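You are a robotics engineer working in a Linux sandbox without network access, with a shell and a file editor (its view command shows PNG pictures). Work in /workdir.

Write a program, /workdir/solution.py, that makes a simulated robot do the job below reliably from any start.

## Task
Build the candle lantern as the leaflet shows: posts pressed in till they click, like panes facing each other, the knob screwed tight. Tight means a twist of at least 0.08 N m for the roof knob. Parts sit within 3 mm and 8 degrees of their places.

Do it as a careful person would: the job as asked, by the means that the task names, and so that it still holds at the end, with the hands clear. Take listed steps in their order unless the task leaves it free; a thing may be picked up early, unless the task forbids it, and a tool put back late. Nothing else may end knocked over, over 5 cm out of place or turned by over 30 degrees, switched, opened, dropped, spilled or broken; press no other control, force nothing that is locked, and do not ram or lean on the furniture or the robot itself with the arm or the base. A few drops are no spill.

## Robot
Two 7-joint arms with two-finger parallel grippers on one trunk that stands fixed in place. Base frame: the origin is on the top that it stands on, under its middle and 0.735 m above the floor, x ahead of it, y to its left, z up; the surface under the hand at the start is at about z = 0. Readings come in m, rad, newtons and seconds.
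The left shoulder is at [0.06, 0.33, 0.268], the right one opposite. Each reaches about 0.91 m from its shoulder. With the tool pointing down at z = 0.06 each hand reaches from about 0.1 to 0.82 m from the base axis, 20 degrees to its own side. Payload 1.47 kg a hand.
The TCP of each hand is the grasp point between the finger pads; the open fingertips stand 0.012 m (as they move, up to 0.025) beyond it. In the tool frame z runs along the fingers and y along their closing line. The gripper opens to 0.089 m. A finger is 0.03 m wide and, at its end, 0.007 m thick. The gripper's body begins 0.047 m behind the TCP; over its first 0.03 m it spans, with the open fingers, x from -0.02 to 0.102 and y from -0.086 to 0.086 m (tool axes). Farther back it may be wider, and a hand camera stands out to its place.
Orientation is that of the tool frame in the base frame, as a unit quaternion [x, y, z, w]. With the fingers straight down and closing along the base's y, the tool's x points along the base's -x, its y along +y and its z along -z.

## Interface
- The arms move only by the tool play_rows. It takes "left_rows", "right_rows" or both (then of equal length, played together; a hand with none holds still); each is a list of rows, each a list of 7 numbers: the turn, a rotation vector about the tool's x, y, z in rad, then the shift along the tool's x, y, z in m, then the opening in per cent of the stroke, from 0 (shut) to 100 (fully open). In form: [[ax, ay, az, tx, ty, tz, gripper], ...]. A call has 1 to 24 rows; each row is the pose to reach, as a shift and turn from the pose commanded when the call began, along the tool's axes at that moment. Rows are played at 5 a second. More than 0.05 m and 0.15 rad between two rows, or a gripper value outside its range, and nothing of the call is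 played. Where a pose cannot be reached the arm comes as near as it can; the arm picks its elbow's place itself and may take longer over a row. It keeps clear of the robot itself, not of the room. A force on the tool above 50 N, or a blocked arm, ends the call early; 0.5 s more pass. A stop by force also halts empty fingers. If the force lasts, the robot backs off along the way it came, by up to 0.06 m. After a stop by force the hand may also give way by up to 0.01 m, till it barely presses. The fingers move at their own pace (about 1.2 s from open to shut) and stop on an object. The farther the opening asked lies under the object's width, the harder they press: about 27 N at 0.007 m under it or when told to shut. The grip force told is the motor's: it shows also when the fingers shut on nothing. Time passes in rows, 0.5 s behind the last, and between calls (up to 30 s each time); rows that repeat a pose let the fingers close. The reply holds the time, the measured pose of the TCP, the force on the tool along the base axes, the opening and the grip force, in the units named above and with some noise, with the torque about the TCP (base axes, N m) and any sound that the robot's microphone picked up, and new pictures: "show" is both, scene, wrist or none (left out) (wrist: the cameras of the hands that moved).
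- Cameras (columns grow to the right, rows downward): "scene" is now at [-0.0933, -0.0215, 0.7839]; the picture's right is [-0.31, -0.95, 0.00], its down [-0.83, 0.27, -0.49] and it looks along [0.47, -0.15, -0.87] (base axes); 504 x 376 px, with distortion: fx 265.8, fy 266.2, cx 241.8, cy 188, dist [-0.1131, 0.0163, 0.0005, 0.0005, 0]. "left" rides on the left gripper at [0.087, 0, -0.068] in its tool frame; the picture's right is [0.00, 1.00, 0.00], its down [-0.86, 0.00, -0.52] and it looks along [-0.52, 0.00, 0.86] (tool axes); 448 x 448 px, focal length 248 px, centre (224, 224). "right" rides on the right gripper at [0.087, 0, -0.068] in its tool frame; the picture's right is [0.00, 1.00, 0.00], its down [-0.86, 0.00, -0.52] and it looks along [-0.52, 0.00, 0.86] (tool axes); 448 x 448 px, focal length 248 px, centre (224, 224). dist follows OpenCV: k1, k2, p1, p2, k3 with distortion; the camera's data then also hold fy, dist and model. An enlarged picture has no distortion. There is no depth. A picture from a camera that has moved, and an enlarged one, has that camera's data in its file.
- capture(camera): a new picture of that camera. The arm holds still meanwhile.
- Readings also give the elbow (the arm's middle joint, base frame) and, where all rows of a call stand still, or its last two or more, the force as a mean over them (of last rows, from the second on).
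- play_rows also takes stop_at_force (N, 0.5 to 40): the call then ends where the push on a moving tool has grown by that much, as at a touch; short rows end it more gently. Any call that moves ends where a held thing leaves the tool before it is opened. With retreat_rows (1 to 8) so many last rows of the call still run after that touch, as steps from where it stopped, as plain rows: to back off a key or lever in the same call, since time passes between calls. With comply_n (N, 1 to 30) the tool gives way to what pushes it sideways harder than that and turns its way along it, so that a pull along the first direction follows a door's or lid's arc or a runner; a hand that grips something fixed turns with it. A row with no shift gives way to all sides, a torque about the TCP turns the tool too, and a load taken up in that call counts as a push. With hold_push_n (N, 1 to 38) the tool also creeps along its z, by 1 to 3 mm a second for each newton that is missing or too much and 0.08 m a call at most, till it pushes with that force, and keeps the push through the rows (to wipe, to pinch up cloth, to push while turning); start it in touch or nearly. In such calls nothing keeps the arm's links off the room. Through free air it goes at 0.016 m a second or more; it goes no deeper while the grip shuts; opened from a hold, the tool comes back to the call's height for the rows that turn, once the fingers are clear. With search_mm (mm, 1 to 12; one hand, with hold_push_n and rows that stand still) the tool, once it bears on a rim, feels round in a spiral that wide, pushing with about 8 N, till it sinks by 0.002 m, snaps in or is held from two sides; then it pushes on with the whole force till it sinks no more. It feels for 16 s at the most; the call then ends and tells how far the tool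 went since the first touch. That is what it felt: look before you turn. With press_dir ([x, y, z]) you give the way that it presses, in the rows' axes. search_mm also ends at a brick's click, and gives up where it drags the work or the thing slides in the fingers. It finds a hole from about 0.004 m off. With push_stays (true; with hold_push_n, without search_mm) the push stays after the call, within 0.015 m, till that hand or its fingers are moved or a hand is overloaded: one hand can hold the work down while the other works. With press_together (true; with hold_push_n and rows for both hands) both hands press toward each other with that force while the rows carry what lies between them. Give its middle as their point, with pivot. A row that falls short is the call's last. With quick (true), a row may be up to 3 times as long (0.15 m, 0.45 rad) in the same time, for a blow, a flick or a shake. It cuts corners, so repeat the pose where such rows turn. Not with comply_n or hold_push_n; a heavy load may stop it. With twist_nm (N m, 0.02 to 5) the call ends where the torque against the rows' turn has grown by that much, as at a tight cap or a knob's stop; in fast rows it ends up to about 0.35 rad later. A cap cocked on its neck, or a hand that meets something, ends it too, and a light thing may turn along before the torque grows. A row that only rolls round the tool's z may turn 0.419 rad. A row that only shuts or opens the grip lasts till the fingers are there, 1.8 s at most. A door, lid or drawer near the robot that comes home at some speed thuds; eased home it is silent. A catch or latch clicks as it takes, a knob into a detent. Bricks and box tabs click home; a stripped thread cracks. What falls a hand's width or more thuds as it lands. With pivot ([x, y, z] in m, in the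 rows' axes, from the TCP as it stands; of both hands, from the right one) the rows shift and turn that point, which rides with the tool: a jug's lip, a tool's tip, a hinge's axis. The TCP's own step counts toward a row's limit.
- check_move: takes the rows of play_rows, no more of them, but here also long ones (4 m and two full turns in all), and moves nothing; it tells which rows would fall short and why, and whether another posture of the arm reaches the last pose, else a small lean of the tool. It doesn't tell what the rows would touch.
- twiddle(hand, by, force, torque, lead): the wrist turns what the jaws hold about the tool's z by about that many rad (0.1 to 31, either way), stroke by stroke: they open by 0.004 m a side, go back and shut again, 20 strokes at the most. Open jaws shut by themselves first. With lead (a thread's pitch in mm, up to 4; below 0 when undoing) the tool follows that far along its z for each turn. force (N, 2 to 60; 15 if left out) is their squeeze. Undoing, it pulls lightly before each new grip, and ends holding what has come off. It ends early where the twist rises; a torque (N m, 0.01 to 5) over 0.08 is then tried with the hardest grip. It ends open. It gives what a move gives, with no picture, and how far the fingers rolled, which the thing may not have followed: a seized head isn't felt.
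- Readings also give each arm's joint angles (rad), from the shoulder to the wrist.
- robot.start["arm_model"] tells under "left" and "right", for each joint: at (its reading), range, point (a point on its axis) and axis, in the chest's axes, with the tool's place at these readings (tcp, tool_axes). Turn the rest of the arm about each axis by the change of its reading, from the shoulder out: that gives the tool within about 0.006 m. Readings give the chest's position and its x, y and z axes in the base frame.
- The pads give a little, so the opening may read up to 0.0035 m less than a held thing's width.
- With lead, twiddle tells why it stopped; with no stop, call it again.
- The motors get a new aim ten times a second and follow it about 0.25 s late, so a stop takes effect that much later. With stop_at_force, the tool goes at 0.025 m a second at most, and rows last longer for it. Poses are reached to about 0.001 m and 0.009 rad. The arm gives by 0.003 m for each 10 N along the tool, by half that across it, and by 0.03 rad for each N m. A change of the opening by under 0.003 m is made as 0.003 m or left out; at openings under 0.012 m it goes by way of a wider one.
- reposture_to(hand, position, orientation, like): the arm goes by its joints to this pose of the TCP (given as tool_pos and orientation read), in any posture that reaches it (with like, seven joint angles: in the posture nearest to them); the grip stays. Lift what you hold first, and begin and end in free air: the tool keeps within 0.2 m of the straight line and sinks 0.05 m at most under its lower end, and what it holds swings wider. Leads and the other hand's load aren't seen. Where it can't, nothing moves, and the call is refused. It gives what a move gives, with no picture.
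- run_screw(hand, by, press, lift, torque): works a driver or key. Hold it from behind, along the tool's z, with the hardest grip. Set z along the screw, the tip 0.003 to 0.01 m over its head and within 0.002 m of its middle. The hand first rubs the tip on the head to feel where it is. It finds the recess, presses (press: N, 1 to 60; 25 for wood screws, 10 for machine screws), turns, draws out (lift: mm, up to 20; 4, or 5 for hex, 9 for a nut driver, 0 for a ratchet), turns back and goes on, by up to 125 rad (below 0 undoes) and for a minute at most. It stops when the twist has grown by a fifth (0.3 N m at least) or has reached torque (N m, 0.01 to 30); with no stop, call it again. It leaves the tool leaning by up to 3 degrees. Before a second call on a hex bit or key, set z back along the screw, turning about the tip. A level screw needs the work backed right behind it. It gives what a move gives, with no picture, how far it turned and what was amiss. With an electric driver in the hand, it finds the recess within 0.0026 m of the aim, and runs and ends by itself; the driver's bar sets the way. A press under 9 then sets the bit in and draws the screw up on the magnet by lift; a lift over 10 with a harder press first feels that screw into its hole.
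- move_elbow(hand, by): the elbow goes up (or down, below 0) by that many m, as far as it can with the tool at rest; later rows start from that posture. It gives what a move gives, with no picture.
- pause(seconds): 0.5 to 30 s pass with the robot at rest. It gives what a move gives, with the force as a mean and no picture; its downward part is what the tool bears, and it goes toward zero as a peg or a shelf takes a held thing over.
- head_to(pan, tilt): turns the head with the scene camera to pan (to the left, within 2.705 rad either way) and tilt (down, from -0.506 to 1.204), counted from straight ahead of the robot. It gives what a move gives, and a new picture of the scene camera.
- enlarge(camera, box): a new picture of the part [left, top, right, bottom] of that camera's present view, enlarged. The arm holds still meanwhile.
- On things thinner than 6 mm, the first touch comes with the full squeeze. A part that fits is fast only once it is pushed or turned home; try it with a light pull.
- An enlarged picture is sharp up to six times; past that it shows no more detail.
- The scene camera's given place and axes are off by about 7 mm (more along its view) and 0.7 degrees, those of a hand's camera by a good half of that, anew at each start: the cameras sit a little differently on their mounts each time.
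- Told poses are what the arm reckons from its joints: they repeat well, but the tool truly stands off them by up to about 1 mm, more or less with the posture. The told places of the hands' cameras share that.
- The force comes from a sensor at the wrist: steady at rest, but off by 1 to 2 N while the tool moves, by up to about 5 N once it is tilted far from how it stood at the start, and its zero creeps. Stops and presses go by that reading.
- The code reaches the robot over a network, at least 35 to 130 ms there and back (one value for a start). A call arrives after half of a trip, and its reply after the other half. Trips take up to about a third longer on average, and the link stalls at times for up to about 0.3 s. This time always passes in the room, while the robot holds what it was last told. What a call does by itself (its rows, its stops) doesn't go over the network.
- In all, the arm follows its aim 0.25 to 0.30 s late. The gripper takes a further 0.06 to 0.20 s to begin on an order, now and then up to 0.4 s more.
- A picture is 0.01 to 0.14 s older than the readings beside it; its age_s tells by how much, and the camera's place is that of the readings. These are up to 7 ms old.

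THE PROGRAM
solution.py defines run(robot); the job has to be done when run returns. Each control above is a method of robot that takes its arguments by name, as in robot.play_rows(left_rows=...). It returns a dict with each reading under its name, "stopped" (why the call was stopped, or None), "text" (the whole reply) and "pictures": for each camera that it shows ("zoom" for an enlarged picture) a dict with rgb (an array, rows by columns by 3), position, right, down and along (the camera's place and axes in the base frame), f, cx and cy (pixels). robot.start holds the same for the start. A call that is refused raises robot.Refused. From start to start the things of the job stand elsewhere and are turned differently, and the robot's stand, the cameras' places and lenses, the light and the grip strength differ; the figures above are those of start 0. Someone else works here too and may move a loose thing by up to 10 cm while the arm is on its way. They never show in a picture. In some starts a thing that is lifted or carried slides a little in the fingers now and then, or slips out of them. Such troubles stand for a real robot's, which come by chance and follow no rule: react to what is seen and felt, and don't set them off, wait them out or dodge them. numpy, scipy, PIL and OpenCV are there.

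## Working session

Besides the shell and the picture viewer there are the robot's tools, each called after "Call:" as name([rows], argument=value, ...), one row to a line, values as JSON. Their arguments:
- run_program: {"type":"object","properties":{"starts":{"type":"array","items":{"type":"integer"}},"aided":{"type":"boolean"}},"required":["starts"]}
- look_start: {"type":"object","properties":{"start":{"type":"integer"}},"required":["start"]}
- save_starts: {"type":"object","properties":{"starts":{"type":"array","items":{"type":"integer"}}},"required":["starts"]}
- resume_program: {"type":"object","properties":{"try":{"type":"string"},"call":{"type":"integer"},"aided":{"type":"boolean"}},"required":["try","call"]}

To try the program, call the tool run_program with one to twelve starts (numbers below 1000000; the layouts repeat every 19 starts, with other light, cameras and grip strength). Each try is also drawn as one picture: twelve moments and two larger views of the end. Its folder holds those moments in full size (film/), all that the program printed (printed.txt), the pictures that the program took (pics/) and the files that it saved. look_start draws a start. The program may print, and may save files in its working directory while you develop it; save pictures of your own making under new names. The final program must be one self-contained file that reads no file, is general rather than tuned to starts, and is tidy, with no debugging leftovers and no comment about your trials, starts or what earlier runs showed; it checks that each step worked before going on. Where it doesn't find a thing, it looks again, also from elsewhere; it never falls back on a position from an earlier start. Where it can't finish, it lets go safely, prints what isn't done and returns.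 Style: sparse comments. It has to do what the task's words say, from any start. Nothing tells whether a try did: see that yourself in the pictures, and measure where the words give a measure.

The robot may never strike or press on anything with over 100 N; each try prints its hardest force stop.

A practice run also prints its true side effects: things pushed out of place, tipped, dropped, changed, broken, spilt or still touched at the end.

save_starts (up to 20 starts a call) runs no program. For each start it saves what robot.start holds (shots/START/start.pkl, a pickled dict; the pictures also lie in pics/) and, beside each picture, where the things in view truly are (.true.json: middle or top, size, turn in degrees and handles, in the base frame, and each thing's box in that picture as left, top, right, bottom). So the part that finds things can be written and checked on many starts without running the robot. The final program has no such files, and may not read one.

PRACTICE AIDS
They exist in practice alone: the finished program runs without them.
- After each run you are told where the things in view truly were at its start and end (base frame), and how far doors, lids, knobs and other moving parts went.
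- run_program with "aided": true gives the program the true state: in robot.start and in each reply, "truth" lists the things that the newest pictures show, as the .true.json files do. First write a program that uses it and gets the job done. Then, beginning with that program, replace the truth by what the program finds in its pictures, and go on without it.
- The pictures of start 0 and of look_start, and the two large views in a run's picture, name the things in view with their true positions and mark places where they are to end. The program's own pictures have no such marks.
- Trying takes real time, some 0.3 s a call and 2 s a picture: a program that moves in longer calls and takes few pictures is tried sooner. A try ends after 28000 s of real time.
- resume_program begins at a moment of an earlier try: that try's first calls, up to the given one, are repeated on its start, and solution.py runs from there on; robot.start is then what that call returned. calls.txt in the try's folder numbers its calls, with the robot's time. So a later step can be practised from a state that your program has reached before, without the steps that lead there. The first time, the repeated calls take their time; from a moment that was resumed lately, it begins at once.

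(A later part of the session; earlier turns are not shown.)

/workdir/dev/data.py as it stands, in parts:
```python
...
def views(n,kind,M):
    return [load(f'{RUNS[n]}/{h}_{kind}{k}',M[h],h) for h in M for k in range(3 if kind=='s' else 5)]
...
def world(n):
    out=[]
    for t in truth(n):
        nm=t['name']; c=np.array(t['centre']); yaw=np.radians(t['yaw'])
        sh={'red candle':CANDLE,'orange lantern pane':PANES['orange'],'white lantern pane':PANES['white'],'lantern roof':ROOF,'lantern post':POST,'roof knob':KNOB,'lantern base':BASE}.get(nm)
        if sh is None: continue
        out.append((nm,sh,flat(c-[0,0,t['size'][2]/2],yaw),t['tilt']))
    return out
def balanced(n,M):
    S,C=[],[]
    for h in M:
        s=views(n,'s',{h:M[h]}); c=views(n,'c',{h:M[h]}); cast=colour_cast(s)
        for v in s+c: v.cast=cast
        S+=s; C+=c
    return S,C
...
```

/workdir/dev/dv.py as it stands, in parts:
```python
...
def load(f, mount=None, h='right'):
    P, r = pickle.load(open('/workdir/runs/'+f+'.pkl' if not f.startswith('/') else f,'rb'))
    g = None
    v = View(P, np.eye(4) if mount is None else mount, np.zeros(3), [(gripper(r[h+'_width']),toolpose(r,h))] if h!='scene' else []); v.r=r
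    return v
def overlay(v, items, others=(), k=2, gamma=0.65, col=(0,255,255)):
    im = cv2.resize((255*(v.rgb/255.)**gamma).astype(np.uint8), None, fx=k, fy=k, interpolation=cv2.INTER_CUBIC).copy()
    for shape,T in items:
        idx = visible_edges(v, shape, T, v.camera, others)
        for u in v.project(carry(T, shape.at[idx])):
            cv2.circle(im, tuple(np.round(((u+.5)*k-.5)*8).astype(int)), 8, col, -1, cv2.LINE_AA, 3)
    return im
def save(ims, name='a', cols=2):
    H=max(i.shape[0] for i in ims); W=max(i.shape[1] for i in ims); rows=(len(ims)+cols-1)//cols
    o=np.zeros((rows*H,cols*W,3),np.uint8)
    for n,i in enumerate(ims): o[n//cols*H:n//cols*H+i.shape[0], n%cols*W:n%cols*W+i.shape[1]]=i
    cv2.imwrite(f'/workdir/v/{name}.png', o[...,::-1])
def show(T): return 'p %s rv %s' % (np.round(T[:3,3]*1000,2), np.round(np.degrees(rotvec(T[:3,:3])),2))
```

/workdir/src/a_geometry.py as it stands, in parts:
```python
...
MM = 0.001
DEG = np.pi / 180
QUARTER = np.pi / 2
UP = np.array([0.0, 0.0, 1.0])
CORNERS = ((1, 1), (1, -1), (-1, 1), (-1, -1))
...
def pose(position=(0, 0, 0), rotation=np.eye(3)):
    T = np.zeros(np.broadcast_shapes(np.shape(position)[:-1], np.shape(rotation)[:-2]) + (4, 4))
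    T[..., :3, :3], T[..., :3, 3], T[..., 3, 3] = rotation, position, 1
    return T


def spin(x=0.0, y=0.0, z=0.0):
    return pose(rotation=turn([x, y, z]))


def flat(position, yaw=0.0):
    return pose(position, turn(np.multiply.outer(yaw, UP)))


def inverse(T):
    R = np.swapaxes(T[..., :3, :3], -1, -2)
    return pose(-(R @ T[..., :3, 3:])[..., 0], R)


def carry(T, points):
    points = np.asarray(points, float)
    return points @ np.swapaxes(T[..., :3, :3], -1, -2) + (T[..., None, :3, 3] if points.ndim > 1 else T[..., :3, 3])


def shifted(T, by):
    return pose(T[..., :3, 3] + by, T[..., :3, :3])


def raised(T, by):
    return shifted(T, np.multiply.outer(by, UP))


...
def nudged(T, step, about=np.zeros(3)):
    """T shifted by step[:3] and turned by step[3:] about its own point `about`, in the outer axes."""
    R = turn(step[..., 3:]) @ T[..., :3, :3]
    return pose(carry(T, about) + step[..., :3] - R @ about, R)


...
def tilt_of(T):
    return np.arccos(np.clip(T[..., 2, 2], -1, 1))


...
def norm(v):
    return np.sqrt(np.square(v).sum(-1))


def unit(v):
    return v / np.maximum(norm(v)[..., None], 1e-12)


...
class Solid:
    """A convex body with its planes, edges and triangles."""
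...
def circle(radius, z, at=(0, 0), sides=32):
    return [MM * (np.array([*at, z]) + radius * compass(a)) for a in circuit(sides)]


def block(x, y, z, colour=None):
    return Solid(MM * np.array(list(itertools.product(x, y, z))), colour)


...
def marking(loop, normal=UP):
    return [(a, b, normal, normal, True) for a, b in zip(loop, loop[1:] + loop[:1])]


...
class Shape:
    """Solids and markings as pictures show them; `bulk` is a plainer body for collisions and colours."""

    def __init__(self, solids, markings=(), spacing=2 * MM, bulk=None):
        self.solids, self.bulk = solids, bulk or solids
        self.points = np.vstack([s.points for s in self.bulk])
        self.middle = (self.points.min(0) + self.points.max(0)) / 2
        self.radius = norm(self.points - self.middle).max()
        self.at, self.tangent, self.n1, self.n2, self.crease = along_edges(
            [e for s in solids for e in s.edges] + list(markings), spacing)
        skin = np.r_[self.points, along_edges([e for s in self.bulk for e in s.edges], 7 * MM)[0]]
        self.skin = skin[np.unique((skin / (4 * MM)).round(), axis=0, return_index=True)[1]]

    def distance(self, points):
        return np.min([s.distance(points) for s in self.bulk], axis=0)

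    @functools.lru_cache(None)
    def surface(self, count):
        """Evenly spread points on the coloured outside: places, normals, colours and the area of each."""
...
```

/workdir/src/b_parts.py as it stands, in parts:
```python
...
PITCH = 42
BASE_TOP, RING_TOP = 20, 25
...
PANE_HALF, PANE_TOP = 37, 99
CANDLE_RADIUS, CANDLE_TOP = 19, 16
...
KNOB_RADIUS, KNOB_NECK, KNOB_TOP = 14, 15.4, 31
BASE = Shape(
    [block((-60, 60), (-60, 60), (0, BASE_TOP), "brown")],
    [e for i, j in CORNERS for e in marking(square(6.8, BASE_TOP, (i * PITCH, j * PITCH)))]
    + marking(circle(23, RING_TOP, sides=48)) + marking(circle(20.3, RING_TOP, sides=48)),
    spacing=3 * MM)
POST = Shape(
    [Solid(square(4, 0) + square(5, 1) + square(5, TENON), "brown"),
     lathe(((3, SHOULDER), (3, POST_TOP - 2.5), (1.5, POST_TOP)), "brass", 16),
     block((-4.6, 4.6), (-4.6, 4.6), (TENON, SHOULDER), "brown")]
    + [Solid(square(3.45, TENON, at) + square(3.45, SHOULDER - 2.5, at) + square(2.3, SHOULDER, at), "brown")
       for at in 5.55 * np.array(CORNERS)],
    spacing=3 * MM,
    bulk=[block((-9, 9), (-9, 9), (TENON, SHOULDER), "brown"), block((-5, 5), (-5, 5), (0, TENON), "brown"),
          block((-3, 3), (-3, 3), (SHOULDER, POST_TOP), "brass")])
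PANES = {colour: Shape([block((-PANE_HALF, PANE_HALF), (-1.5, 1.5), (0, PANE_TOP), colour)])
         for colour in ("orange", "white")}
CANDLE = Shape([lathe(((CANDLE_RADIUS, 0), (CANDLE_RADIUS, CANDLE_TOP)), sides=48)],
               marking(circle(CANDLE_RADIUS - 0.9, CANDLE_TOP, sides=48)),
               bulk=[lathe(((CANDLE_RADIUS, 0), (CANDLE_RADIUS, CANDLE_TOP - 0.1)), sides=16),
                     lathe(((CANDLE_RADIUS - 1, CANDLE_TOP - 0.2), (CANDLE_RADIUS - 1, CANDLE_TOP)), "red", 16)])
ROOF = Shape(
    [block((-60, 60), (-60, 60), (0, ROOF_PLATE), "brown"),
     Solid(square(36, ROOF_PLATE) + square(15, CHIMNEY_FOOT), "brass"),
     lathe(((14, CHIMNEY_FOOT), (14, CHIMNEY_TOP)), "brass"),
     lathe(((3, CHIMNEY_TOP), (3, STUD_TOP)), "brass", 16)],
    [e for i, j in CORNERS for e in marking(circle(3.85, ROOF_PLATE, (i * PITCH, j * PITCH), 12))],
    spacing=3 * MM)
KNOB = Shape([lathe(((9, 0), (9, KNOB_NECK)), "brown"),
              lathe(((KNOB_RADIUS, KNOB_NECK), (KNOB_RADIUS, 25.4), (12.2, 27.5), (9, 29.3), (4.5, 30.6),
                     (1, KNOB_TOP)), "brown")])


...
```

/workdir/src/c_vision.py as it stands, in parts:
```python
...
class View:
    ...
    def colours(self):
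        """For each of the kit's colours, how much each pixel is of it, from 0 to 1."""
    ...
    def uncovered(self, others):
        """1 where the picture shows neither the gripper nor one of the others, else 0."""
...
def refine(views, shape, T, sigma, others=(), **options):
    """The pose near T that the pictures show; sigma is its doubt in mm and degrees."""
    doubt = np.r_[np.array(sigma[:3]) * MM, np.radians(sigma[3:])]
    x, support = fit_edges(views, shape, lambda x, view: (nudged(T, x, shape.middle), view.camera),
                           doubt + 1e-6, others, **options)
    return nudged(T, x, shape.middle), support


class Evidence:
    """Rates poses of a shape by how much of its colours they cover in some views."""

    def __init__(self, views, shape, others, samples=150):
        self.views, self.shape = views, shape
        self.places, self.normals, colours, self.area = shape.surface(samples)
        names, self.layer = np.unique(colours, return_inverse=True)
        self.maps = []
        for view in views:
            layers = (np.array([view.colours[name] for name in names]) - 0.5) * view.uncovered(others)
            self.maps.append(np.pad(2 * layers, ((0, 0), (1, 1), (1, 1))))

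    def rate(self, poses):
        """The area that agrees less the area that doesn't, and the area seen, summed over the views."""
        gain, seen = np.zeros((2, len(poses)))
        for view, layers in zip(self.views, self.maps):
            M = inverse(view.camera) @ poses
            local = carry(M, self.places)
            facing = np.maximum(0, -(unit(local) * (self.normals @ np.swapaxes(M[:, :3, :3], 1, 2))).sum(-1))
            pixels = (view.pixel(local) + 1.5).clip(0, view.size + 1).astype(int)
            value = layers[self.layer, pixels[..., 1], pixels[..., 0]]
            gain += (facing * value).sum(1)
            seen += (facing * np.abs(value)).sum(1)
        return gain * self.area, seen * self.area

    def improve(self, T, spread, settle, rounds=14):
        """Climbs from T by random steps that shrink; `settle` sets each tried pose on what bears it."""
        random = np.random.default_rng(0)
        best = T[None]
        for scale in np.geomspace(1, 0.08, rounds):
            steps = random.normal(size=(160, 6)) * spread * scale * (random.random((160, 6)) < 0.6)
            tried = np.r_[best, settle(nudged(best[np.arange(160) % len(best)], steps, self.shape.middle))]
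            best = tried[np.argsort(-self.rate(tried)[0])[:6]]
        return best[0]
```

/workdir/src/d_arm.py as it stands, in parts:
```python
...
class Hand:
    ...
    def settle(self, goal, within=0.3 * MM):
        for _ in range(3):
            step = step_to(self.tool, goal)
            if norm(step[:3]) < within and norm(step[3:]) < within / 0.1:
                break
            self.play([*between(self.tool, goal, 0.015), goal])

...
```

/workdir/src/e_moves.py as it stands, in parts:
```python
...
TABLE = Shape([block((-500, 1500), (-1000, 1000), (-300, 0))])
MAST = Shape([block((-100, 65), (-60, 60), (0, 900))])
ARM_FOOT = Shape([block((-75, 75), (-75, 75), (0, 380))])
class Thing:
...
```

View /workdir/v/a.png

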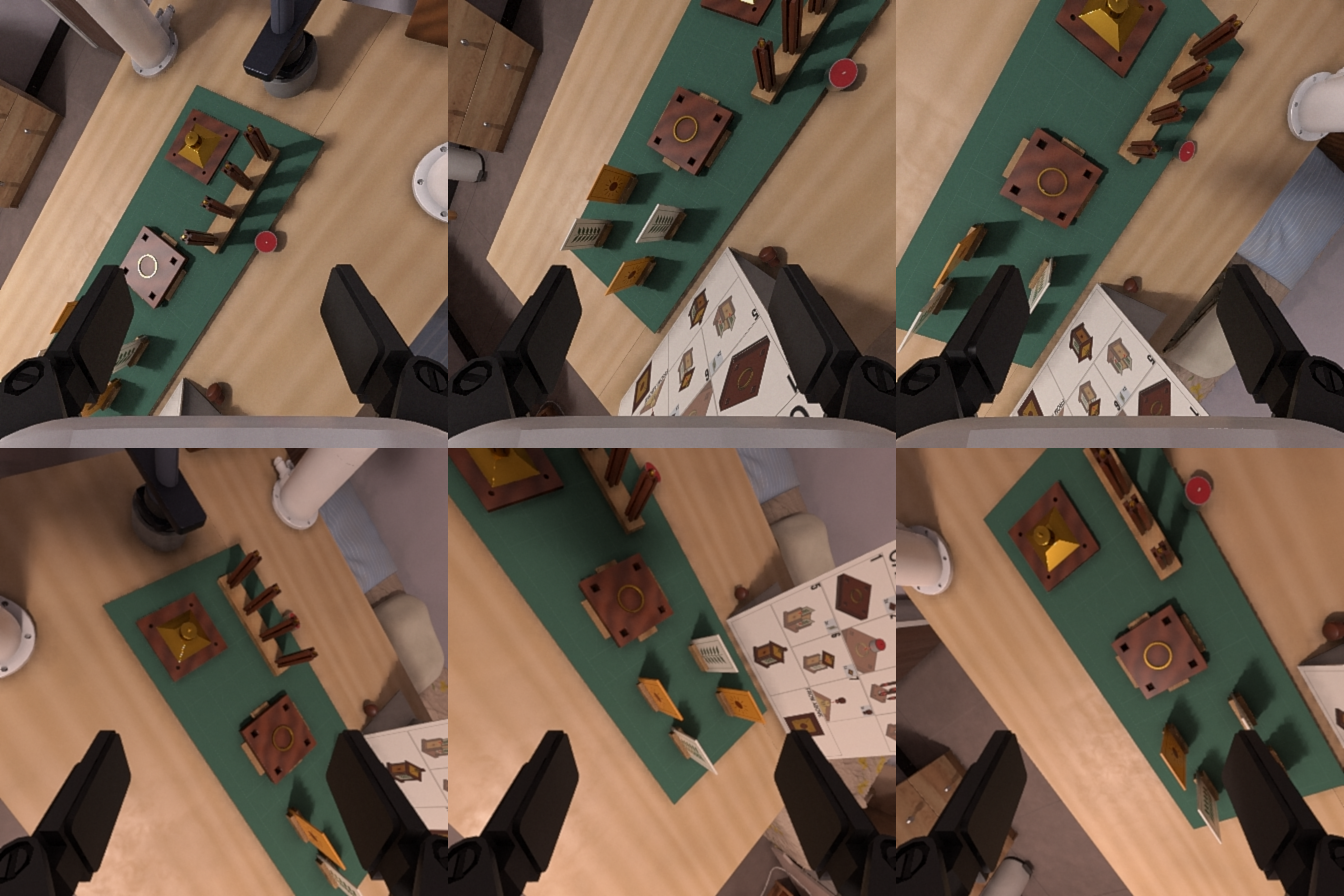

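```bash
cd /workdir && cat dev/pfit.py dev/t4.py dev/t9.py | head -120; cat dev/e6.py
```

```text
from dv import *
from scipy.optimize import least_squares
def collect(v,shape,T,others=(),reach=5):
    idx=visible_edges(v,shape,T,v.camera,others); at=carry(T,shape.at[idx]); px=v.project(at)
    n=unit(v.project(carry(T,shape.at[idx]+1e-4*shape.tangent[idx]))-px)[:,::-1]*[1,-1]
    o,s=edge_peaks(v,px,n,reach); k=(s*np.exp(-o**2/(reach**2))).argmax(1); o=o[np.arange(len(o)),k]; s=s[np.arange(len(s)),k]
    g=s>0.4
    return idx[g],px[g]+n[g]*o[g,None],n[g]
from scipy.spatial import cKDTree
def dimfit(build,d0,fixed,views,T,sg,names,others=(),iters=3,reach=(9,6,4)):
    d=np.array(d0,float); Ts=[T]*len(views)
    for it in range(iters):
        S=build(*d)
        T0,s=refine(views,S,T,sg,others,rounds=3) if it==0 else (T0,0)
        Ts=[refine([v],S,T0,[.4,.4,.4,0,0,0],others)[0] for v in views]
        key=lambda S:np.c_[S.at*1000,np.abs(S.tangent)*2,np.abs(S.n1+S.n2)]
        dS=[]
        for k in range(len(d)):
            e=d.copy(); e[k]+=0.01; S2=build(*e); j=cKDTree(key(S2)).query(key(S))[1]; q=(S2.at[j]-S.at)/0.01; q[norm(q)>0.005]=0; dS.append(q)
        dS=np.array(dS); D=[collect(v,S,t,others,reach=reach[it]) for v,t in zip(views,Ts)]
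        n=len(d); fr=np.array([nm not in fixed for nm in names])
        def res(x):
            A=S.at+np.tensordot(x[:n]*fr,dS,1); o=[]
            for k,(v,(i,u,nn)) in enumerate(zip(views,D)):
                o.append(((v.project(carry(Ts[k],A[i])+x[n+3*k:n+3*k+3]*MM)-u)*nn).sum(1))
            dd=x[n:].reshape(-1,3)+np.array([t[:3,3] for t in Ts])*1000
            return np.r_[np.concatenate(o),x[:n]*0.3,3*(dd-dd.mean(0)).ravel()]
        r=least_squares(res,np.zeros(n+3*len(views)),loss='cauchy',f_scale=1.0)
        d=d+r.x[:n]*fr; Ts=[shifted(t,r.x[n+3*k:n+3*k+3]*MM) for k,t in enumerate(Ts)]
        T0=pose(np.mean([t[:3,3] for t in Ts],0),T0[:3,:3])
    print(dict(zip(names,np.round(d,2).tolist())),show(T0),'med',np.median(np.abs(r.fun)).round(2))
    return build(*d),Ts
from pfit import *
M=np.load('M1.npy'); L=lambda *f:[load(x,M) for x in f]; R='009_start1/'
ims=[]
def roof(pl,a,b,cf,cr,ct,sr,st,hr,w): return Shape([block((-w,w),(-w,w),(0,pl)),Solid(square(a,pl)+square(b,cf)),lathe(((cr,cf),(cr,ct))),lathe(((sr,ct),(sr,st)),None,16)],[e for i,j in CORNERS for e in marking(circle(hr,pl,(i*42,j*42),12))],spacing=3*MM)
V=L(*[R+'roof%d'%i for i in range(4)],'004_start1/r_top','004_start1/r_all')
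S,Ts=dimfit(roof,[8,36,15,25,14,43,3,52,3.7,60],[],V,flat([.2,-.08,.009]),[2,2,1,0,0,1],'pl a b cf cr ct sr st hr w'.split()); ims+=[overlay(V[i],[(S,Ts[i])],k=1) for i in (2,4)]
def knob(sr,nk,r,h1,r2,h2,top): return Shape([lathe(((sr,0),(sr,nk))),lathe(((r,nk),(r,h1),(r2,h2),(1,top)))],spacing=1*MM)
V=L(*[R+'knob%d'%i for i in range(5)],'006_start1/knob0')
S,Ts=dimfit(knob,[9,13,14,26,9,29.5,31],['r2'],V,flat([.359,.186,0]),[2,2,1,0,0,0],'sr nk r h1 r2 h2 top'.split(),reach=(16,8,5)); ims+=[overlay(V[i],[(S,Ts[i])],k=1) for i in (1,2,3,4)]
def candle(r,h,ri): return Shape([lathe(((r,0),(r,h)),None,48)],marking(circle(ri,h,sides=48)))
V=L(*[R+'candle%d'%i for i in range(4)],'005_start1/candle0')
S,Ts=dimfit(candle,[19,15,18],[],V,flat([.207,.115,.009]),[2,2,1,0,0,0],'r h ri'.split()); ims+=[overlay(V[i],[(S,Ts[i])],k=1) for i in (0,3)]
def post(sh,pr,ph,tr,top,core,o,g,ch,ot,gt): return Shape([Solid(square(4,0)+square(5,1)+square(5,12)),lathe(((pr,sh),(pr,ph),(tr,top)),None,16),block((-core,core),(-core,core),(12,sh))]+[Solid(square((o-g)/2,12,at*(o+g)/2)+square((o-g)/2,ch,at*(o+g)/2)+square((ot-gt)/2,sh,at*(ot+gt)/2)) for at in np.array(CORNERS)],spacing=1.5*MM)
V=L(*[R+'post%d'%i for i in range(5)],*[R+'postb%d'%i for i in range(5)],'004_start1/q_top','004_start1/p_top','004_start1/p_bot')
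S,Ts=dimfit(post,[112,3,116,1.5,120,4.6,9,2.1,108,7.85,3.25],[],V,flat([.34,.055,.011]),[1,1,1,.5,.5,1],'sh pr ph tr top core o g ch ot gt'.split()); ims+=[overlay(V[i],[(S,Ts[i])],k=1) for i in (0,3)]
def pane(w,t,h,fx,f0,f1): return Shape([block((-w,w),(-t,t),(0,h))],[e for s in (1,-1) for e in marking([MM*np.array([x,s*t,z]) for x,z in ((fx,f0),(-fx,f0),(-fx,f1),(fx,f1))],np.array([0,s,0.]))])
V=L(*[R+'pane%d'%i for i in range(4)],*[R+'paneb%d'%i for i in range(4)],'006_start1/pane_face')
S,Ts=dimfit(pane,[37,1.5,99,31,6,93],[],V,flat([.62,-.092,.009]),[1,3,1,2,.3,1],'w t h fx f0 f1'.split()); ims+=[overlay(V[i],[(S,Ts[i])],k=1) for i in (5,6)]
save(ims,cols=4)
from data import *
cal=pickle.load(open('cal.pkl','rb'))
BOARD=block((-370,370),(-150,150),(0,9),'green')
names=['green','wood','brown','base','red','brass','orange','white']; D={k:[] for k in names}
for n in RUNS:
    if n==15: continue
    W=world(n); dx=0.05*(n==0)
    for h in ('left','right'):
        V=views(n,'s',{h:cal[n][h]})+views(n,'c',{h:cal[n][h]})
        g=np.concatenate([v.soft.reshape(-1,3) for v in V[:3]]); g=g[(g[:,1]>1.15*g[:,0])&(g[:,1]>40)&(g[:,1]>0.95*g[:,2])]; g=np.median(np.log(g/g[:,1:2]),0); 
        w=[]
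        for v in V:
            lab=np.full((448,448),-1,np.int16)
            def fill(pts,k):
                u=v.project(pts); 
                if carry(inverse(v.camera),pts)[:,2].min()<0.01: return
                cv2.fillConvexPoly(lab,cv2.convexHull(np.clip(u,-5000,5000).round().astype(np.int32)),k)
            for x in np.arange(0.16,0.55,0.05):
                for y in np.arange(-0.3,0.3,0.05): fill(np.array([[x+dx+a,y+b,0] for a in(0,.05) for b in (0,.05)]),1)
            for x in np.arange(0.09,0.8,0.0925): fill(np.array([[x+dx+a,b,z] for a in(0,.0925) for b in (-.17,.13) for z in (0,.009)]),-1)
            for x in np.arange(0.09,0.8,0.0925): fill(np.array([[x+dx+a,b,.009] for a in(0,.0925) for b in (-.165,.125)]),0)
            fill(carry(flat([0.25+dx,0.055,0.009]),block((-112,112),(-20,20),(0,15)).points),-1); fill(carry(flat([0.46+dx,-0.03,0.009]),block((-72,72),(-72,72),(0,15)).points),-1)
            fill(carry(flat([0.76+dx,0.26,0]),block((-250,210),(-110,110),(0,0.01)).points),-1)
            for nm,sh,T,tilt in sorted(W,key=lambda w:-norm(w[2][:3,3]-v.camera[:3,3])):
                for s in sh.bulk: fill(carry(T,s.points),-1 if tilt>3 or s.colour is None else 3 if nm=='lantern base' or (nm=='lantern roof' and s.colour=='brown') else names.index(s.colour))
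                if 'pane' in nm: fill(carry(T,block((-32,32),(-11,11),(0,20)).points),-1)
                if tilt>3: fill(carry(T,block((-25,25),(-25,25),(0,30)).points),-1)
                if nm=='lantern base': fill(carry(T,np.array(circle(25,25)+circle(25,20))),-1)
            G,Tt=v.covers[0]
            for s in G.solids[1:]: fill(carry(Tt,s.points),-1)
            if v.f<300: lab[370:]=-1
            for k,nm in enumerate(names):
                m=cv2.erode((lab==k).astype(np.uint8),np.ones((5,5)))>0; p=v.soft[m]
                if len(p): p=p[np.random.permutation(len(p))[:400]]; D[nm].append(np.c_[p,np.tile(g,(len(p),1)),np.full(len(p),v.f)])
                if nm=='wood' and len(p) and v.f<300: w.append(p)
        w=np.concatenate(w); print(n,h,'green',g[[0,2]],'wood',np.median(np.log(w/w[:,1:2]),0)[[0,2]],np.median(w[:,1]))
D={k:np.concatenate(v) for k,v in D.items()}; pickle.dump(D,open('col.pkl','wb'))
cols=dict(green=(0,200,0),wood=(230,200,140),brown=(150,70,30),base=(255,120,200),red=(255,0,0),brass=(255,255,0),orange=(255,140,0),white=(120,200,255))
ims=[]
g0=np.median(D['green'][:,3:6],0); print(g0)
for mode in range(2):
    im=np.zeros((900,900,3),np.uint8)
    for a in np.arange(-2,2.01,0.25):
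        cv2.line(im,(int((a+1)*350),0),(int((a+1)*350),900),(50,50,50)); cv2.putText(im,'%.2f'%a,(int((a+1)*350),12),0,.4,(255,255,255))
        y=int((0.5-a)*350) if mode==0 else int((a+2)*220); cv2.line(im,(0,y),(900,y),(50,50,50)); cv2.putText(im,'%.2f'%a if mode==0 else '%d'%np.exp(5.6-(a+2)),(0,y),0,.4,(255,255,255))
    P=[]
    for k,d in D.items():
        d=d[np.random.permutation(len(d))[:6000]]; L=np.log(d[:,:3]+4)-(d[:,3:6]-g0)
        P+=[(int((l[0]-l[1]+1)*350),int((0.5-(l[2]-l[1]))*350) if mode==0 else int((5.6-l[1])*220),cols[k]) for l in L]
    for i in np.random.permutation(len(P)):
        x,y,c=P[i]
        if 0<=x<900 and 0<=y<900: im[y,x]=c
    ims.append(im)
save(ims)
def run(robot):
    b = Bot(robot); h = 'right'
    T0 = robot.start['truth']
    T0 = T0['things'] if isinstance(T0, dict) else T0
    def truth(name, near):
        r = b.call('capture', camera=h)
        T = r['truth']; T = T['things'] if isinstance(T, dict) else T
        c = [t for t in T if name in t['name']]
        if not c or min(np.linalg.norm(np.array(t['centre']) - near) for t in c) > 0.05:
            r = b.call('capture', camera='scene'); T = r['truth']; T = T['things'] if isinstance(T, dict) else T
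            c += [t for t in T if name in t['name']]
        if not c: print('   not seen', name); return None
        return min(c, key=lambda t: np.linalg.norm(np.array(t['centre']) - near))
    def fetch(name, c0, dz, R, w, shut):
        c = np.array(c0)
        b.go(h, [b.pos(h)[0], b.pos(h)[1], 0.25])
        b.go(h, [min(c[0], 0.68), c[1], 0.25], R, pct(w))
        for k in range(3):
            b.go(h, c + [0, 0, dz + 0.06], R)
            t = truth(name, c)
            if t is None: return None
            if np.linalg.norm(np.array(t['centre']) - c) > 0.003: print('!! MOVED(a)', name, c, t['centre'], t['yaw'], t['tilt']); c = np.array(t['centre']); b.go(h, b.pos(h) + [0, 0, 0.08]); b.go(h, [c[0], c[1], b.pos(h)[2]]); continue
            b.go(h, c + [0, 0, dz], R, stop_at_force=10)
            t = truth(name, c)
            if t is None: return None
            if np.linalg.norm(np.array(t['centre']) - c) > 0.003: print('!! MOVED(b)', name, c, t['centre'], t['yaw'], t['tilt']); c = np.array(t['centre']); b.go(h, b.pos(h) + [0, 0, 0.14]); b.go(h, [c[0], c[1], b.pos(h)[2]]); continue
            break
        b.setgrip(h, pct(shut)); off = b.rot(h).T @ (c - b.pos(h))
        b.go(h, b.pos(h) + [0, 0, 0.03], step=0.015)
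        r = b.go(h, [min(c[0], 0.68), c[1], 0.255], R)
        return off
    def check(name, off, tag):
        e = b.pos(h) + b.rot(h) @ off; t = truth(name, e)
        if t is None: b.brief(h, '!! LOST ' + name); return None
        d = b.rot(h).T @ (np.array(t['centre']) - e)
        if np.linalg.norm(d) > 0.0022 or t['tilt'] > 1: b.brief(h, '!! SLIP %s %s %s c %s yaw %s tilt %s' % (name, tag, d * 1000, t['centre'], t['yaw'], t['tilt']))
        return off + d if np.linalg.norm(d) < 0.03 else None
    def carry(name, off, C, R, dz, w, press=False):
        if off is None: return
        off = check(name, off, 'lifted')
        if off is None: b.setgrip(h, pct(w)); return
        b.go(h, [*(C - R @ off)[:2], 0.255], R)
        b.go(h, C - R @ off + [0, 0, dz], R)
        o2 = check(name, off, 'above')
        if o2 is None: b.setgrip(h, pct(w)); return
        if np.linalg.norm(o2 - off) > 0.002: off = o2
        b.go(h, C - R @ off + [0, 0, dz], R)
        b.go(h, C - R @ off - [0, 0, 0.004], R, step=0.005, stop_at_force=6)
        if press:
            for f in (14, 20, 26, 32, 38):
                r = b.still(h, 5, hold_push_n=f)
                if 'snap' in r['text']: print('   snap at', f, r[h + '_contact_force']); break
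            b.rel(h, [[0, 0, 0, 0, 0, -f / 2400, 0]])
        b.setgrip(h, pct(w)); b.go(h, b.pos(h) + [0, 0, 0.06])
        t = truth(name, C)
        if t is None or np.linalg.norm(np.array(t['centre']) - C) > 0.003: print('!! NOT SEATED', name, t and (t['centre'], t['yaw'], t['tilt']))
    get = lambda n: sorted([np.array(t['centre']) for t in T0 if n in t['name']], key=lambda c: -c[0])
    B = get('base')[0] * [1, 1, 0]
    b.go('left', [0.27, 0.42, 0.33])
    R = down(-np.pi / 2)
    carry('candle', fetch('candle', get('candle')[0], 0.022, R, 0.06, 0.034), B + [0, 0, 0.038], R, 0.015, 0.055)
    for c, (sx, sy) in zip(get('post'), ((1, 1), (1, -1), (-1, 1), (-1, -1))):
        carry('post', fetch('post', c, 0.017, down(), 0.04, 0), B + [0.042 * sx, 0.042 * sy, 0.077], down(), 0.02, 0.04, True)
    for name, yaw in (('orange', 0), ('white', -np.pi / 2)):
        for c, sg in zip(get(name), (1, -1)):
            pitch = -0.5 if c[0] > 0.7 else 0
            carry(name, fetch(name, c, 0.047, down(0, pitch), 0.03, 0), B + ([0, 0.042 * sg, 0.079] if yaw == 0 else [0.042 * sg, 0, 0.079]), down(yaw, pitch), 0.112, 0.025)
    carry('lantern roof', fetch('lantern roof', get('lantern roof')[0], 0.027, R, 0.05, 0), B + [0, 0, 0.155], R, 0.014, 0.05)
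    carry('knob', fetch('knob', get('knob')[0], 0.02, R, 0.05, 0), B + [0, 0, 0.193], R, 0.012, 0.05)
```

```bash
cd /workdir && python3 - <<'E'
import re
s=open('src/a_geometry.py').read()
s=s.replace('''    """Solids and markings as pictures show them; `bulk` is a plainer body for collisions and colours."""

    def __init__(self, solids, markings=(), spacing=2 * MM, bulk=None):
        self.solids, self.bulk = solids, bulk or solids
''','''    """Solids and markings as pictures show them; `bulk` is a plainer body for collisions and colours.

    `rests` lists how it can lie on a top, each as (tilt, range of headings, number of headings to try).
    """

    def __init__(self, solids, markings=(), spacing=2 * MM, bulk=None, rests=()):
        self.solids, self.bulk = solids, bulk or solids
        self.rests = [spin(z=span * k / count) @ spin(x=tilt) for tilt, span, count in rests for k in range(count)]
''')
open('src/a_geometry.py','w').write(s)
s=open('src/b_parts.py').read()
s=s.replace('''marking(circle(20.3, RING_TOP, sides=48)),
    spacing=3 * MM)''','''marking(circle(20.3, RING_TOP, sides=48)),
    spacing=3 * MM, rests=[(0, QUARTER, 6)])''')
s=s.replace('''    spacing=3 * MM,
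    bulk=[block((-9''','''    spacing=3 * MM, rests=[(0, QUARTER, 1), (QUARTER, 2 * np.pi, 24)],
    bulk=[block((-9''')
s=s.replace('''(0, PANE_TOP), colour)])
''','''(0, PANE_TOP), colour)],
                       rests=[(0, np.pi, 12), (QUARTER, np.pi, 8)])
''')
s=s.replace('''marking(circle(CANDLE_RADIUS - 0.9, CANDLE_TOP, sides=48)),''','''marking(circle(CANDLE_RADIUS - 0.9, CANDLE_TOP, sides=48)), rests=[(0, 0, 1)],''')
s=s.replace('''(i * PITCH, j * PITCH), 12))],
    spacing=3 * MM)''','''(i * PITCH, j * PITCH), 12))],
    spacing=3 * MM, rests=[(0, QUARTER, 6)])''')
s=s.replace('''(1, KNOB_TOP)), "brown")])
''','''(1, KNOB_TOP)), "brown")],
             rests=[(0, 0, 1), (72 * DEG, 2 * np.pi, 8)])

# What stands around it.
BOARD_TOP = 9
BOARD = Shape([block((-370, 370), (-150, 150), (0, BOARD_TOP), "green")], spacing=10 * MM, rests=[(0, np.pi, 24)])
SHEET = Solid([MM * np.array([x, y + dy, z + dz]) for x in (-210, 210) for y, z in ((-96.5, 5), (51, 264))
               for dy, dz in ((0, 0), (1.8, -0.9))], "white")
LEAFLET = Shape([SHEET], spacing=10 * MM, rests=[(0, 2 * np.pi, 24)],
                bulk=[SHEET, Solid([MM * np.array([x, y, z]) for x in (-210, 210)
                                    for y, z in ((-96, 0), (-95, 4), (52, 262), (96.5, 0))])])
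CLEATS = Shape([block((-72, 72), (-35, 35), (0, 12)), block((-35, 35), (-72, 72), (0, 12))])
RACK = Shape([block((-31, 31), (-19, 19), (0, 14))])
STAND = Shape([block((-30, 30), (-11, 11), (0, 18))])
''')
open('src/b_parts.py','w').write(s)
s=open('src/e_moves.py').read()
s=s.replace("(-100, 65)","(-100, 80)")
open('src/e_moves.py','w').write(s)
s=open('src/c_vision.py').read()
a=s.index('class Evidence')
s=s[:a]+'''class Evidence:
    """Rates poses of a shape by how much of its colours they cover in some views."""

    def __init__(self, views, shape, others):
        self.views, self.shape = views, shape
        self.places, self.normals, colours, self.area = shape.surface(400)
        names, self.layer = np.unique(colours, return_inverse=True)
        self.maps = []
        for view in views:
            layers = (2 * np.array([view.colours[name] for name in names]) - 1) * view.uncovered(others)
            self.maps.append(np.pad(layers, ((0, 0), (1, 1), (1, 1))))

    def rate(self, poses, every=1):
        """The area that agrees less the area that doesn't, and the area seen, summed over the views."""
        places, normals, layer = self.places[::every], self.normals[::every], self.layer[::every]
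        gain, seen = np.zeros((2, len(poses)))
        for view, layers in zip(self.views, self.maps):
            M = (inverse(view.camera) @ poses).astype(np.float32)
            R, at = M[:, :3, :3], M[:, :3, 3]
            x, y, z = (R[:, k] @ places.T.astype(np.float32) + at[:, k, None] for k in range(3))
            facing = np.maximum(0, -np.einsum("nij,ni->nj", R, unit(carry(M, self.shape.middle))) @ normals.T)
            scale = view.f / np.maximum(z, 5 * MM)
            columns, rows = ((v * scale + c + 1.5).clip(0, n + 1).astype(int)
                             for v, c, n in zip((x, y), view.centre, view.size))
            value = layers[layer, rows, columns] * facing
            gain += value.sum(1)
            seen += np.abs(value).sum(1)
        return gain * self.area * every, seen * self.area * every

    def improve(self, T, spread, settle):
        """Climbs from T by random steps that shrink; `settle` keeps the tried poses out of the top."""
        random = np.random.default_rng(0)
        best = T[None]
        for scale in np.geomspace(1, 0.08, 14):
            steps = random.normal(size=(120, 6)) * spread * scale * (random.random((120, 6)) < 0.6)
            tried = np.r_[best, settle(nudged(best[np.arange(120) % len(best)], steps, self.shape.middle))]
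            best = tried[np.argsort(-self.rate(tried)[0])[:5]]
        return best[0]


'''
open('src/c_vision.py','w').write(s)
E
cat > src/f_scene.py <<'E'
# ---------------------------------------------------------------- the scene

REACH = np.array([(0.08, -0.38), (0.92, 0.38)])


class Scene:
    """What is known of the things on the table."""

    def __init__(self, hands):
        self.board, self.leaflet = Thing("board", BOARD), Thing("leaflet", LEAFLET)
        self.base, self.candle = Thing("base", BASE), Thing("candle", CANDLE)
        self.roof, self.knob = Thing("roof", ROOF), Thing("knob", KNOB)
        self.posts = [Thing("post", POST) for _ in CORNERS]
        self.panes = [Thing(f"{colour} pane", shape) for colour, shape in PANES.items() for _ in range(2)]
        self.parts = [self.candle, *self.posts, *self.panes, self.roof, self.knob]
        self.table = Thing("table", TABLE, pose())
        self.fixtures = [Thing("mast", MAST, pose())]
        self.feet = {hand: Thing("arm", ARM_FOOT, pose(hand.chain.shoulder * [1, 1, 0])) for hand in hands}

    def things(self, *without):
        known = [self.board, self.leaflet, self.base, *self.parts, *self.fixtures]
        return [thing for thing in known if thing.pose is not None and thing not in without]

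    def sights(self, *without):
        """The shapes that can hide something in a picture, with their poses."""
        return [(thing.shape, thing.pose) for thing in self.things(self.board, *without) if not thing.lost]

    def clearance(self, shape, poses):
        """How far each pose is above the board or the table."""
        points = carry(poses, shape.skin if shape.radius < 0.1 else shape.points)
        heights = points[..., 2]
        if not self.board.lost and shape.radius < 0.1:
            over = np.abs(carry(inverse(self.board.pose), points)[..., :2]) < BOARD.points.max(0)[:2]
            heights = heights - BOARD_TOP * MM * over.all(-1)
        return heights.min(-1)

    def guesses(self, shape, evidence, area):
        """A few unlike poses within the area that the colours suggest."""
        stride = np.clip(shape.radius / 4, 4 * MM, 30 * MM) if shape is not POST else 7 * MM
        spots = np.array([(x, y, 0) for x in np.arange(*area[:, 0], stride) for y in np.arange(*area[:, 1], stride)])
        floor = 0 if shape.radius > 0.1 else -self.clearance(PROBE, pose(spots))
        poses, gains = [], []
        for rest in shape.rests:
            origin = -carry(rest, shape.middle) * [1, 1, 0] - UP * carry(rest, shape.points)[:, 2].min()
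            tried = raised(shifted(rest, spots + origin), floor)
            tried = tried[np.argsort(-evidence.rate(tried, 13)[0])[:60]]
            poses.append(tried)
            gains.append(evidence.rate(tried)[0])
        poses, gains = np.concatenate(poses), np.concatenate(gains)
        middles, chosen = carry(poses, shape.middle), []
        while len(chosen) < 4 and gains.max() > 0.5 * max([0] + [gain for gain, _ in chosen]):
            k = gains.argmax()
            chosen.append((gains[k], poses[k]))
            alike = poses[:, :3, 2] @ poses[k, :3, 2] > 0.6
            gains[alike & (norm(middles - middles[k]) < 0.7 * shape.radius)] = 0
        return [T for _, T in chosen]

    def find(self, thing, views, area=REACH):
        """Looks for the thing in the views; returns whether it is there."""
        shape, others = thing.shape, self.sights(thing)
        evidence = Evidence(views, shape, others)
        loose = thing in self.parts
        reach = np.clip(shape.radius / 5, 4 * MM, 20 * MM)
        spread = np.array([reach, reach, 3 * MM * loose, 0.2 * loose, 0.2 * loose, 0.2])
        best = (0, None)
        for T in self.guesses(shape, evidence, area):
            T = evidence.improve(T, spread, lambda poses: self.settled(shape, poses, 6 * MM * loose))
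            T, support = refine(views, shape, T, (reach / MM / 2,) * 2 + (2 * loose, 5 * loose, 5 * loose, 5), others)
            gain, seen = np.ravel(evidence.rate(T[None]))
            debug('   ', thing.name, show(T), 'gain %.0f seen %.0f ratio %.2f support %.2f' % (gain * 1e6, seen * 1e6, gain / seen, support))
            if gain > 0.3 * seen and gain * support > best[0]:
                best = gain * support, T
        if best[1] is not None:
            thing.pose, thing.lost = best[1], False
        return best[1] is not None

    def settled(self, shape, poses, slack):
        room = self.clearance(shape, poses)
        return raised(poses, np.clip(room, 0, slack) - room)


PROBE = Shape([block((-1, 1), (-1, 1), (0, 1))])
E
cat >> dev/dv.py <<'E'
def debug(*a): print(*a)
E
cat > dev/t12.py <<'E'
from data import *
import sys
cal=pickle.load(open('cal.pkl','rb'))
for n in map(int,sys.argv[1:]):
    S,C=balanced(n,cal[n]); sc=Scene([]); W=world(n); print('=====',n)
    for th in [sc.board,sc.leaflet,sc.roof,sc.base,*sc.posts,*sc.panes,sc.candle,sc.knob]:
        t=time.time(); ok=sc.find(th,S); c=[(norm(carry(w[2],w[1].middle)-th.middle),w) for w in W if w[1] is th.shape] if ok else []
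        print(th.name,ok,ok and show(th.pose),'err %.1f tilt %d/%d'%(min(c,key=lambda c:c[0])[0]*1000,np.degrees(tilt_of(th.pose)),min(c,key=lambda c:c[0])[1][3]) if c else '','t %.1f'%(time.time()-t))
    save([overlay(v,[(t.shape,t.pose) for t in sc.things() if t.name!='mast'],k=1) for v in S],cols=3)
E
cd dev && python3 t12.py 13
```

```text
===== 13
    board p [459.89 -20.49  -0.  ] rv [0.   0.   0.02] gain 244739 seen 925526 ratio 0.26 support 0.64
board False False  t 0.3
    leaflet p [685.06 343.5   -0.  ] rv [  0.     0.   -47.17] gain 78250 seen 169899 ratio 0.46 support 0.16
    leaflet p [803.36 245.45  -0.  ] rv [ 0.   -0.    0.67] gain 79634 seen 127256 ratio 0.63 support 0.75
leaflet True p [803.36 245.45  -0.  ] rv [ 0.   -0.    0.67]  t 0.2
    roof p [199.68 -80.82   8.7 ] rv [-0.3  -0.44 89.92] gain 49039 seen 57598 ratio 0.85 support 0.55
roof True p [199.68 -80.82   8.7 ] rv [-0.3  -0.44 89.92] err 1.1 tilt 0/0 t 0.3
    base p [461.58 -32.78   0.  ] rv [0.   0.   1.38] gain 51892 seen 74763 ratio 0.69 support 0.28
base True p [461.58 -32.78   0.  ] rv [0.   0.   1.38] err 10.0 tilt 0/0 t 0.3
    post p [279.91  55.14   7.21] rv [0.37 0.04 3.38] gain 4370 seen 7393 ratio 0.59 support 0.34
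    post p [339.62  54.91   7.55] rv [0.29 0.   5.4 ] gain 3738 seen 7730 ratio 0.48 support 0.27
    post p [159.35  53.78   7.61] rv [-0.27  0.1  -4.04] gain 2808 seen 4787 ratio 0.59 support 0.28
    post p [218.93  54.91   7.64] rv [-0.07  0.9  -2.79] gain 2879 seen 5378 ratio 0.54 support 0.36
post True p [279.91  55.14   7.21] rv [0.37 0.04 3.38] err 3.8 tilt 0/0 t 2.1
    post p [339.62  54.91   7.55] rv [0.29 0.   5.4 ] gain 3738 seen 7730 ratio 0.48 support 0.27
    post p [159.35  53.78   7.61] rv [-0.27  0.1  -4.04] gain 2808 seen 4787 ratio 0.59 support 0.28
    post p [218.93  54.91   7.64] rv [-0.07  0.9  -2.79] gain 2879 seen 5378 ratio 0.54 support 0.36
post True p [218.93  54.91   7.64] rv [-0.07  0.9  -2.79] err 3.4 tilt 0/0 t 2.0
    post p [339.62  54.91   7.55] rv [0.29 0.   5.4 ] gain 3738 seen 7730 ratio 0.48 support 0.27
    post p [159.31  53.99   7.82] rv [-0.12  0.13 -3.53] gain 2642 seen 4552 ratio 0.58 support 0.28
post True p [339.62  54.91   7.55] rv [0.29 0.   5.4 ] err 3.5 tilt 0/0 t 1.8
    post p [159.31  53.99   7.82] rv [-0.12  0.13 -3.53] gain 2642 seen 4552 ratio 0.58 support 0.28
post True p [159.31  53.99   7.82] rv [-0.12  0.13 -3.53] err 3.3 tilt 0/0 t 1.6
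    orange pane p [735.74  39.44   8.95] rv [ 1.95  0.2  -0.07] gain 4871 seen 6005 ratio 0.81 support 0.44
    orange pane p [620.59 -91.02   8.78] rv [ 1.63  0.04 -0.45] gain 6608 seen 9780 ratio 0.68 support 0.47
orange pane True p [620.59 -91.02   8.78] rv [ 1.63  0.04 -0.45] err 1.1 tilt 1/2 t 0.6
    orange pane p [735.74  39.44   8.95] rv [ 1.95  0.2  -0.07] gain 4871 seen 6005 ratio 0.81 support 0.44
orange pane True p [735.74  39.44   8.95] rv [ 1.95  0.2  -0.07] err 1.1 tilt 1/2 t 0.4
    white pane p [ 84.37 279.57   9.27] rv [-35.66   0.77  26.7 ] gain 14587 seen 14776 ratio 0.99 support 0.18
    white pane p [ 68.85 338.49  75.43] rv [136.31  29.61   3.82] gain 14477 seen 15820 ratio 0.92 support 0.21
    white pane p [ 86.19 276.12   1.1 ] rv [   1.39  -51.77 -146.01] gain 15102 seen 15793 ratio 0.96 support 0.21
    white pane p [ 85.74 275.83   1.96] rv [-32.69  -0.41  25.  ] gain 15079 seen 15625 ratio 0.97 support 0.17
white pane True p [ 86.19 276.12   1.1 ] rv [   1.39  -51.77 -146.01] err 604.4 tilt 38/2 t 0.7
    white pane p [286.8  397.48  -2.88] rv [-29.63   1.42   0.82] gain 15851 seen 15882 ratio 1.00 support 0.25
    white pane p [397.46 377.89  11.09] rv [  -0.82  -47.69 -171.8 ] gain 12691 seen 15040 ratio 0.84 support 0.26
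    white pane p [286.02 416.15  36.68] rv [-24.31 -79.28  33.21] gain 15602 seen 15633 ratio 1.00 support 0.14
    white pane p [628.19 333.46   8.14] rv [91.27 -3.25  5.38] gain 7227 seen 8330 ratio 0.87 support 0.50
white pane True p [286.8  397.48  -2.88] rv [-29.63   1.42   0.82] err 508.1 tilt 29/2 t 0.7
    candle p [287.4  133.98   7.42] rv [-26.    -0.31   0.27] gain 2922 seen 3272 ratio 0.89 support 0.49
candle True p [287.4  133.98   7.42] rv [-26.    -0.31   0.27] err 0.8 tilt 26/23 t 0.2
    knob p [569.45 226.93   7.73] rv [ 68.14 -27.09  10.94] gain 3126 seen 3528 ratio 0.89 support 0.32
    knob p [563.74 209.27   0.61] rv [  8.59   0.23 -28.76] gain 2746 seen 3499 ratio 0.78 support 0.20
    knob p [570.83 226.5    8.06] rv [ 73.47 -10.29 -21.09] gain 3045 seen 3403 ratio 0.89 support 0.31
    knob p [552.3  216.08   4.65] rv [48.5  20.63 37.82] gain 2218 seen 3697 ratio 0.60 support 0.22
knob True p [569.45 226.93   7.73] rv [ 68.14 -27.09  10.94] err 1.1 tilt 73/72 t 1.6
```

```bash
cd /workdir && python3 - <<'E'
s=open('src/b_parts.py').read()
a=s.index('SHEET = Solid'); b=s.index('CLEATS')
s=s[:a]+'''LEAFLET = Shape(
    [Solid([MM * np.array([x, y + dy, z + dz]) for x in (-210, 210) for y, z in ((-96.5, 5), (51, 264))
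            for dy, dz in ((0, 0), (1.8, -0.9))], "paper"),
     Solid([MM * np.array([x, y, z]) for x in (-210, 210) for y, z in ((-96, 0), (52, 261), (96.5, 0))])],
    spacing=10 * MM, rests=[(0, 2 * np.pi, 24)])
'''+s[b:]
open('src/b_parts.py','w').write(s)
E
cd dev && cat > t13.py <<'E'
from data import *
cal=pickle.load(open('cal.pkl','rb'))
ims=[]
for n in (13,17,0):
    S,C=balanced(n,cal[n]); T,s=refine(S,LEAFLET,flat([.8,.25,0]),[20,20,0,0,0,3]); print(n,show(T),s)
    ims+=[overlay(S[i],[(LEAFLET,T)],k=1) for i in (1,2,4)]
save(ims,cols=3)
D=pickle.load(open('col.pkl','rb')); g0=np.median(D['green'][:,3:6],0)
for k in ('white','wood'):
    d=D[k]; L=np.log(d[:,:3]+4)-(d[:,3:6]-g0); print(k,'warm',np.percentile(L[:,0]-L[:,1],[2,10,25,50,75,90,98]),'cool',np.percentile(L[:,2]-L[:,1],[2,10,25,50,75,90,98]),np.percentile(np.exp(L[:,1]),[2,10,25,50,75,90,98]))
E
python3 t13.py
```

```text
13 p [803.72 245.81   0.  ] rv [-0.   -0.    0.72] 0.6312016844749451
17 p [810.55 267.8    0.  ] rv [-0.   -0.    1.63] 0.5344350934028625
0 p [820.39 263.96   0.  ] rv [-0.   -0.    4.98] 0.5674799084663391
white warm [-0.0354  0.026   0.0559  0.074   0.1159  0.1418  0.1678] cool [-0.2672 -0.2229 -0.1885 -0.1596 -0.0878 -0.0737 -0.061 ] [ 71.577   88.6956 102.086  120.6273 149.9709 169.3621 192.0067]
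wood warm [0.0851 0.1647 0.1937 0.2084 0.2229 0.2386 0.2532] cool [-0.2759 -0.2653 -0.2517 -0.2324 -0.2027 -0.1814 -0.1656] [107.1495 121.2056 132.7153 150.2797 173.5268 201.8004 229.5585]
```

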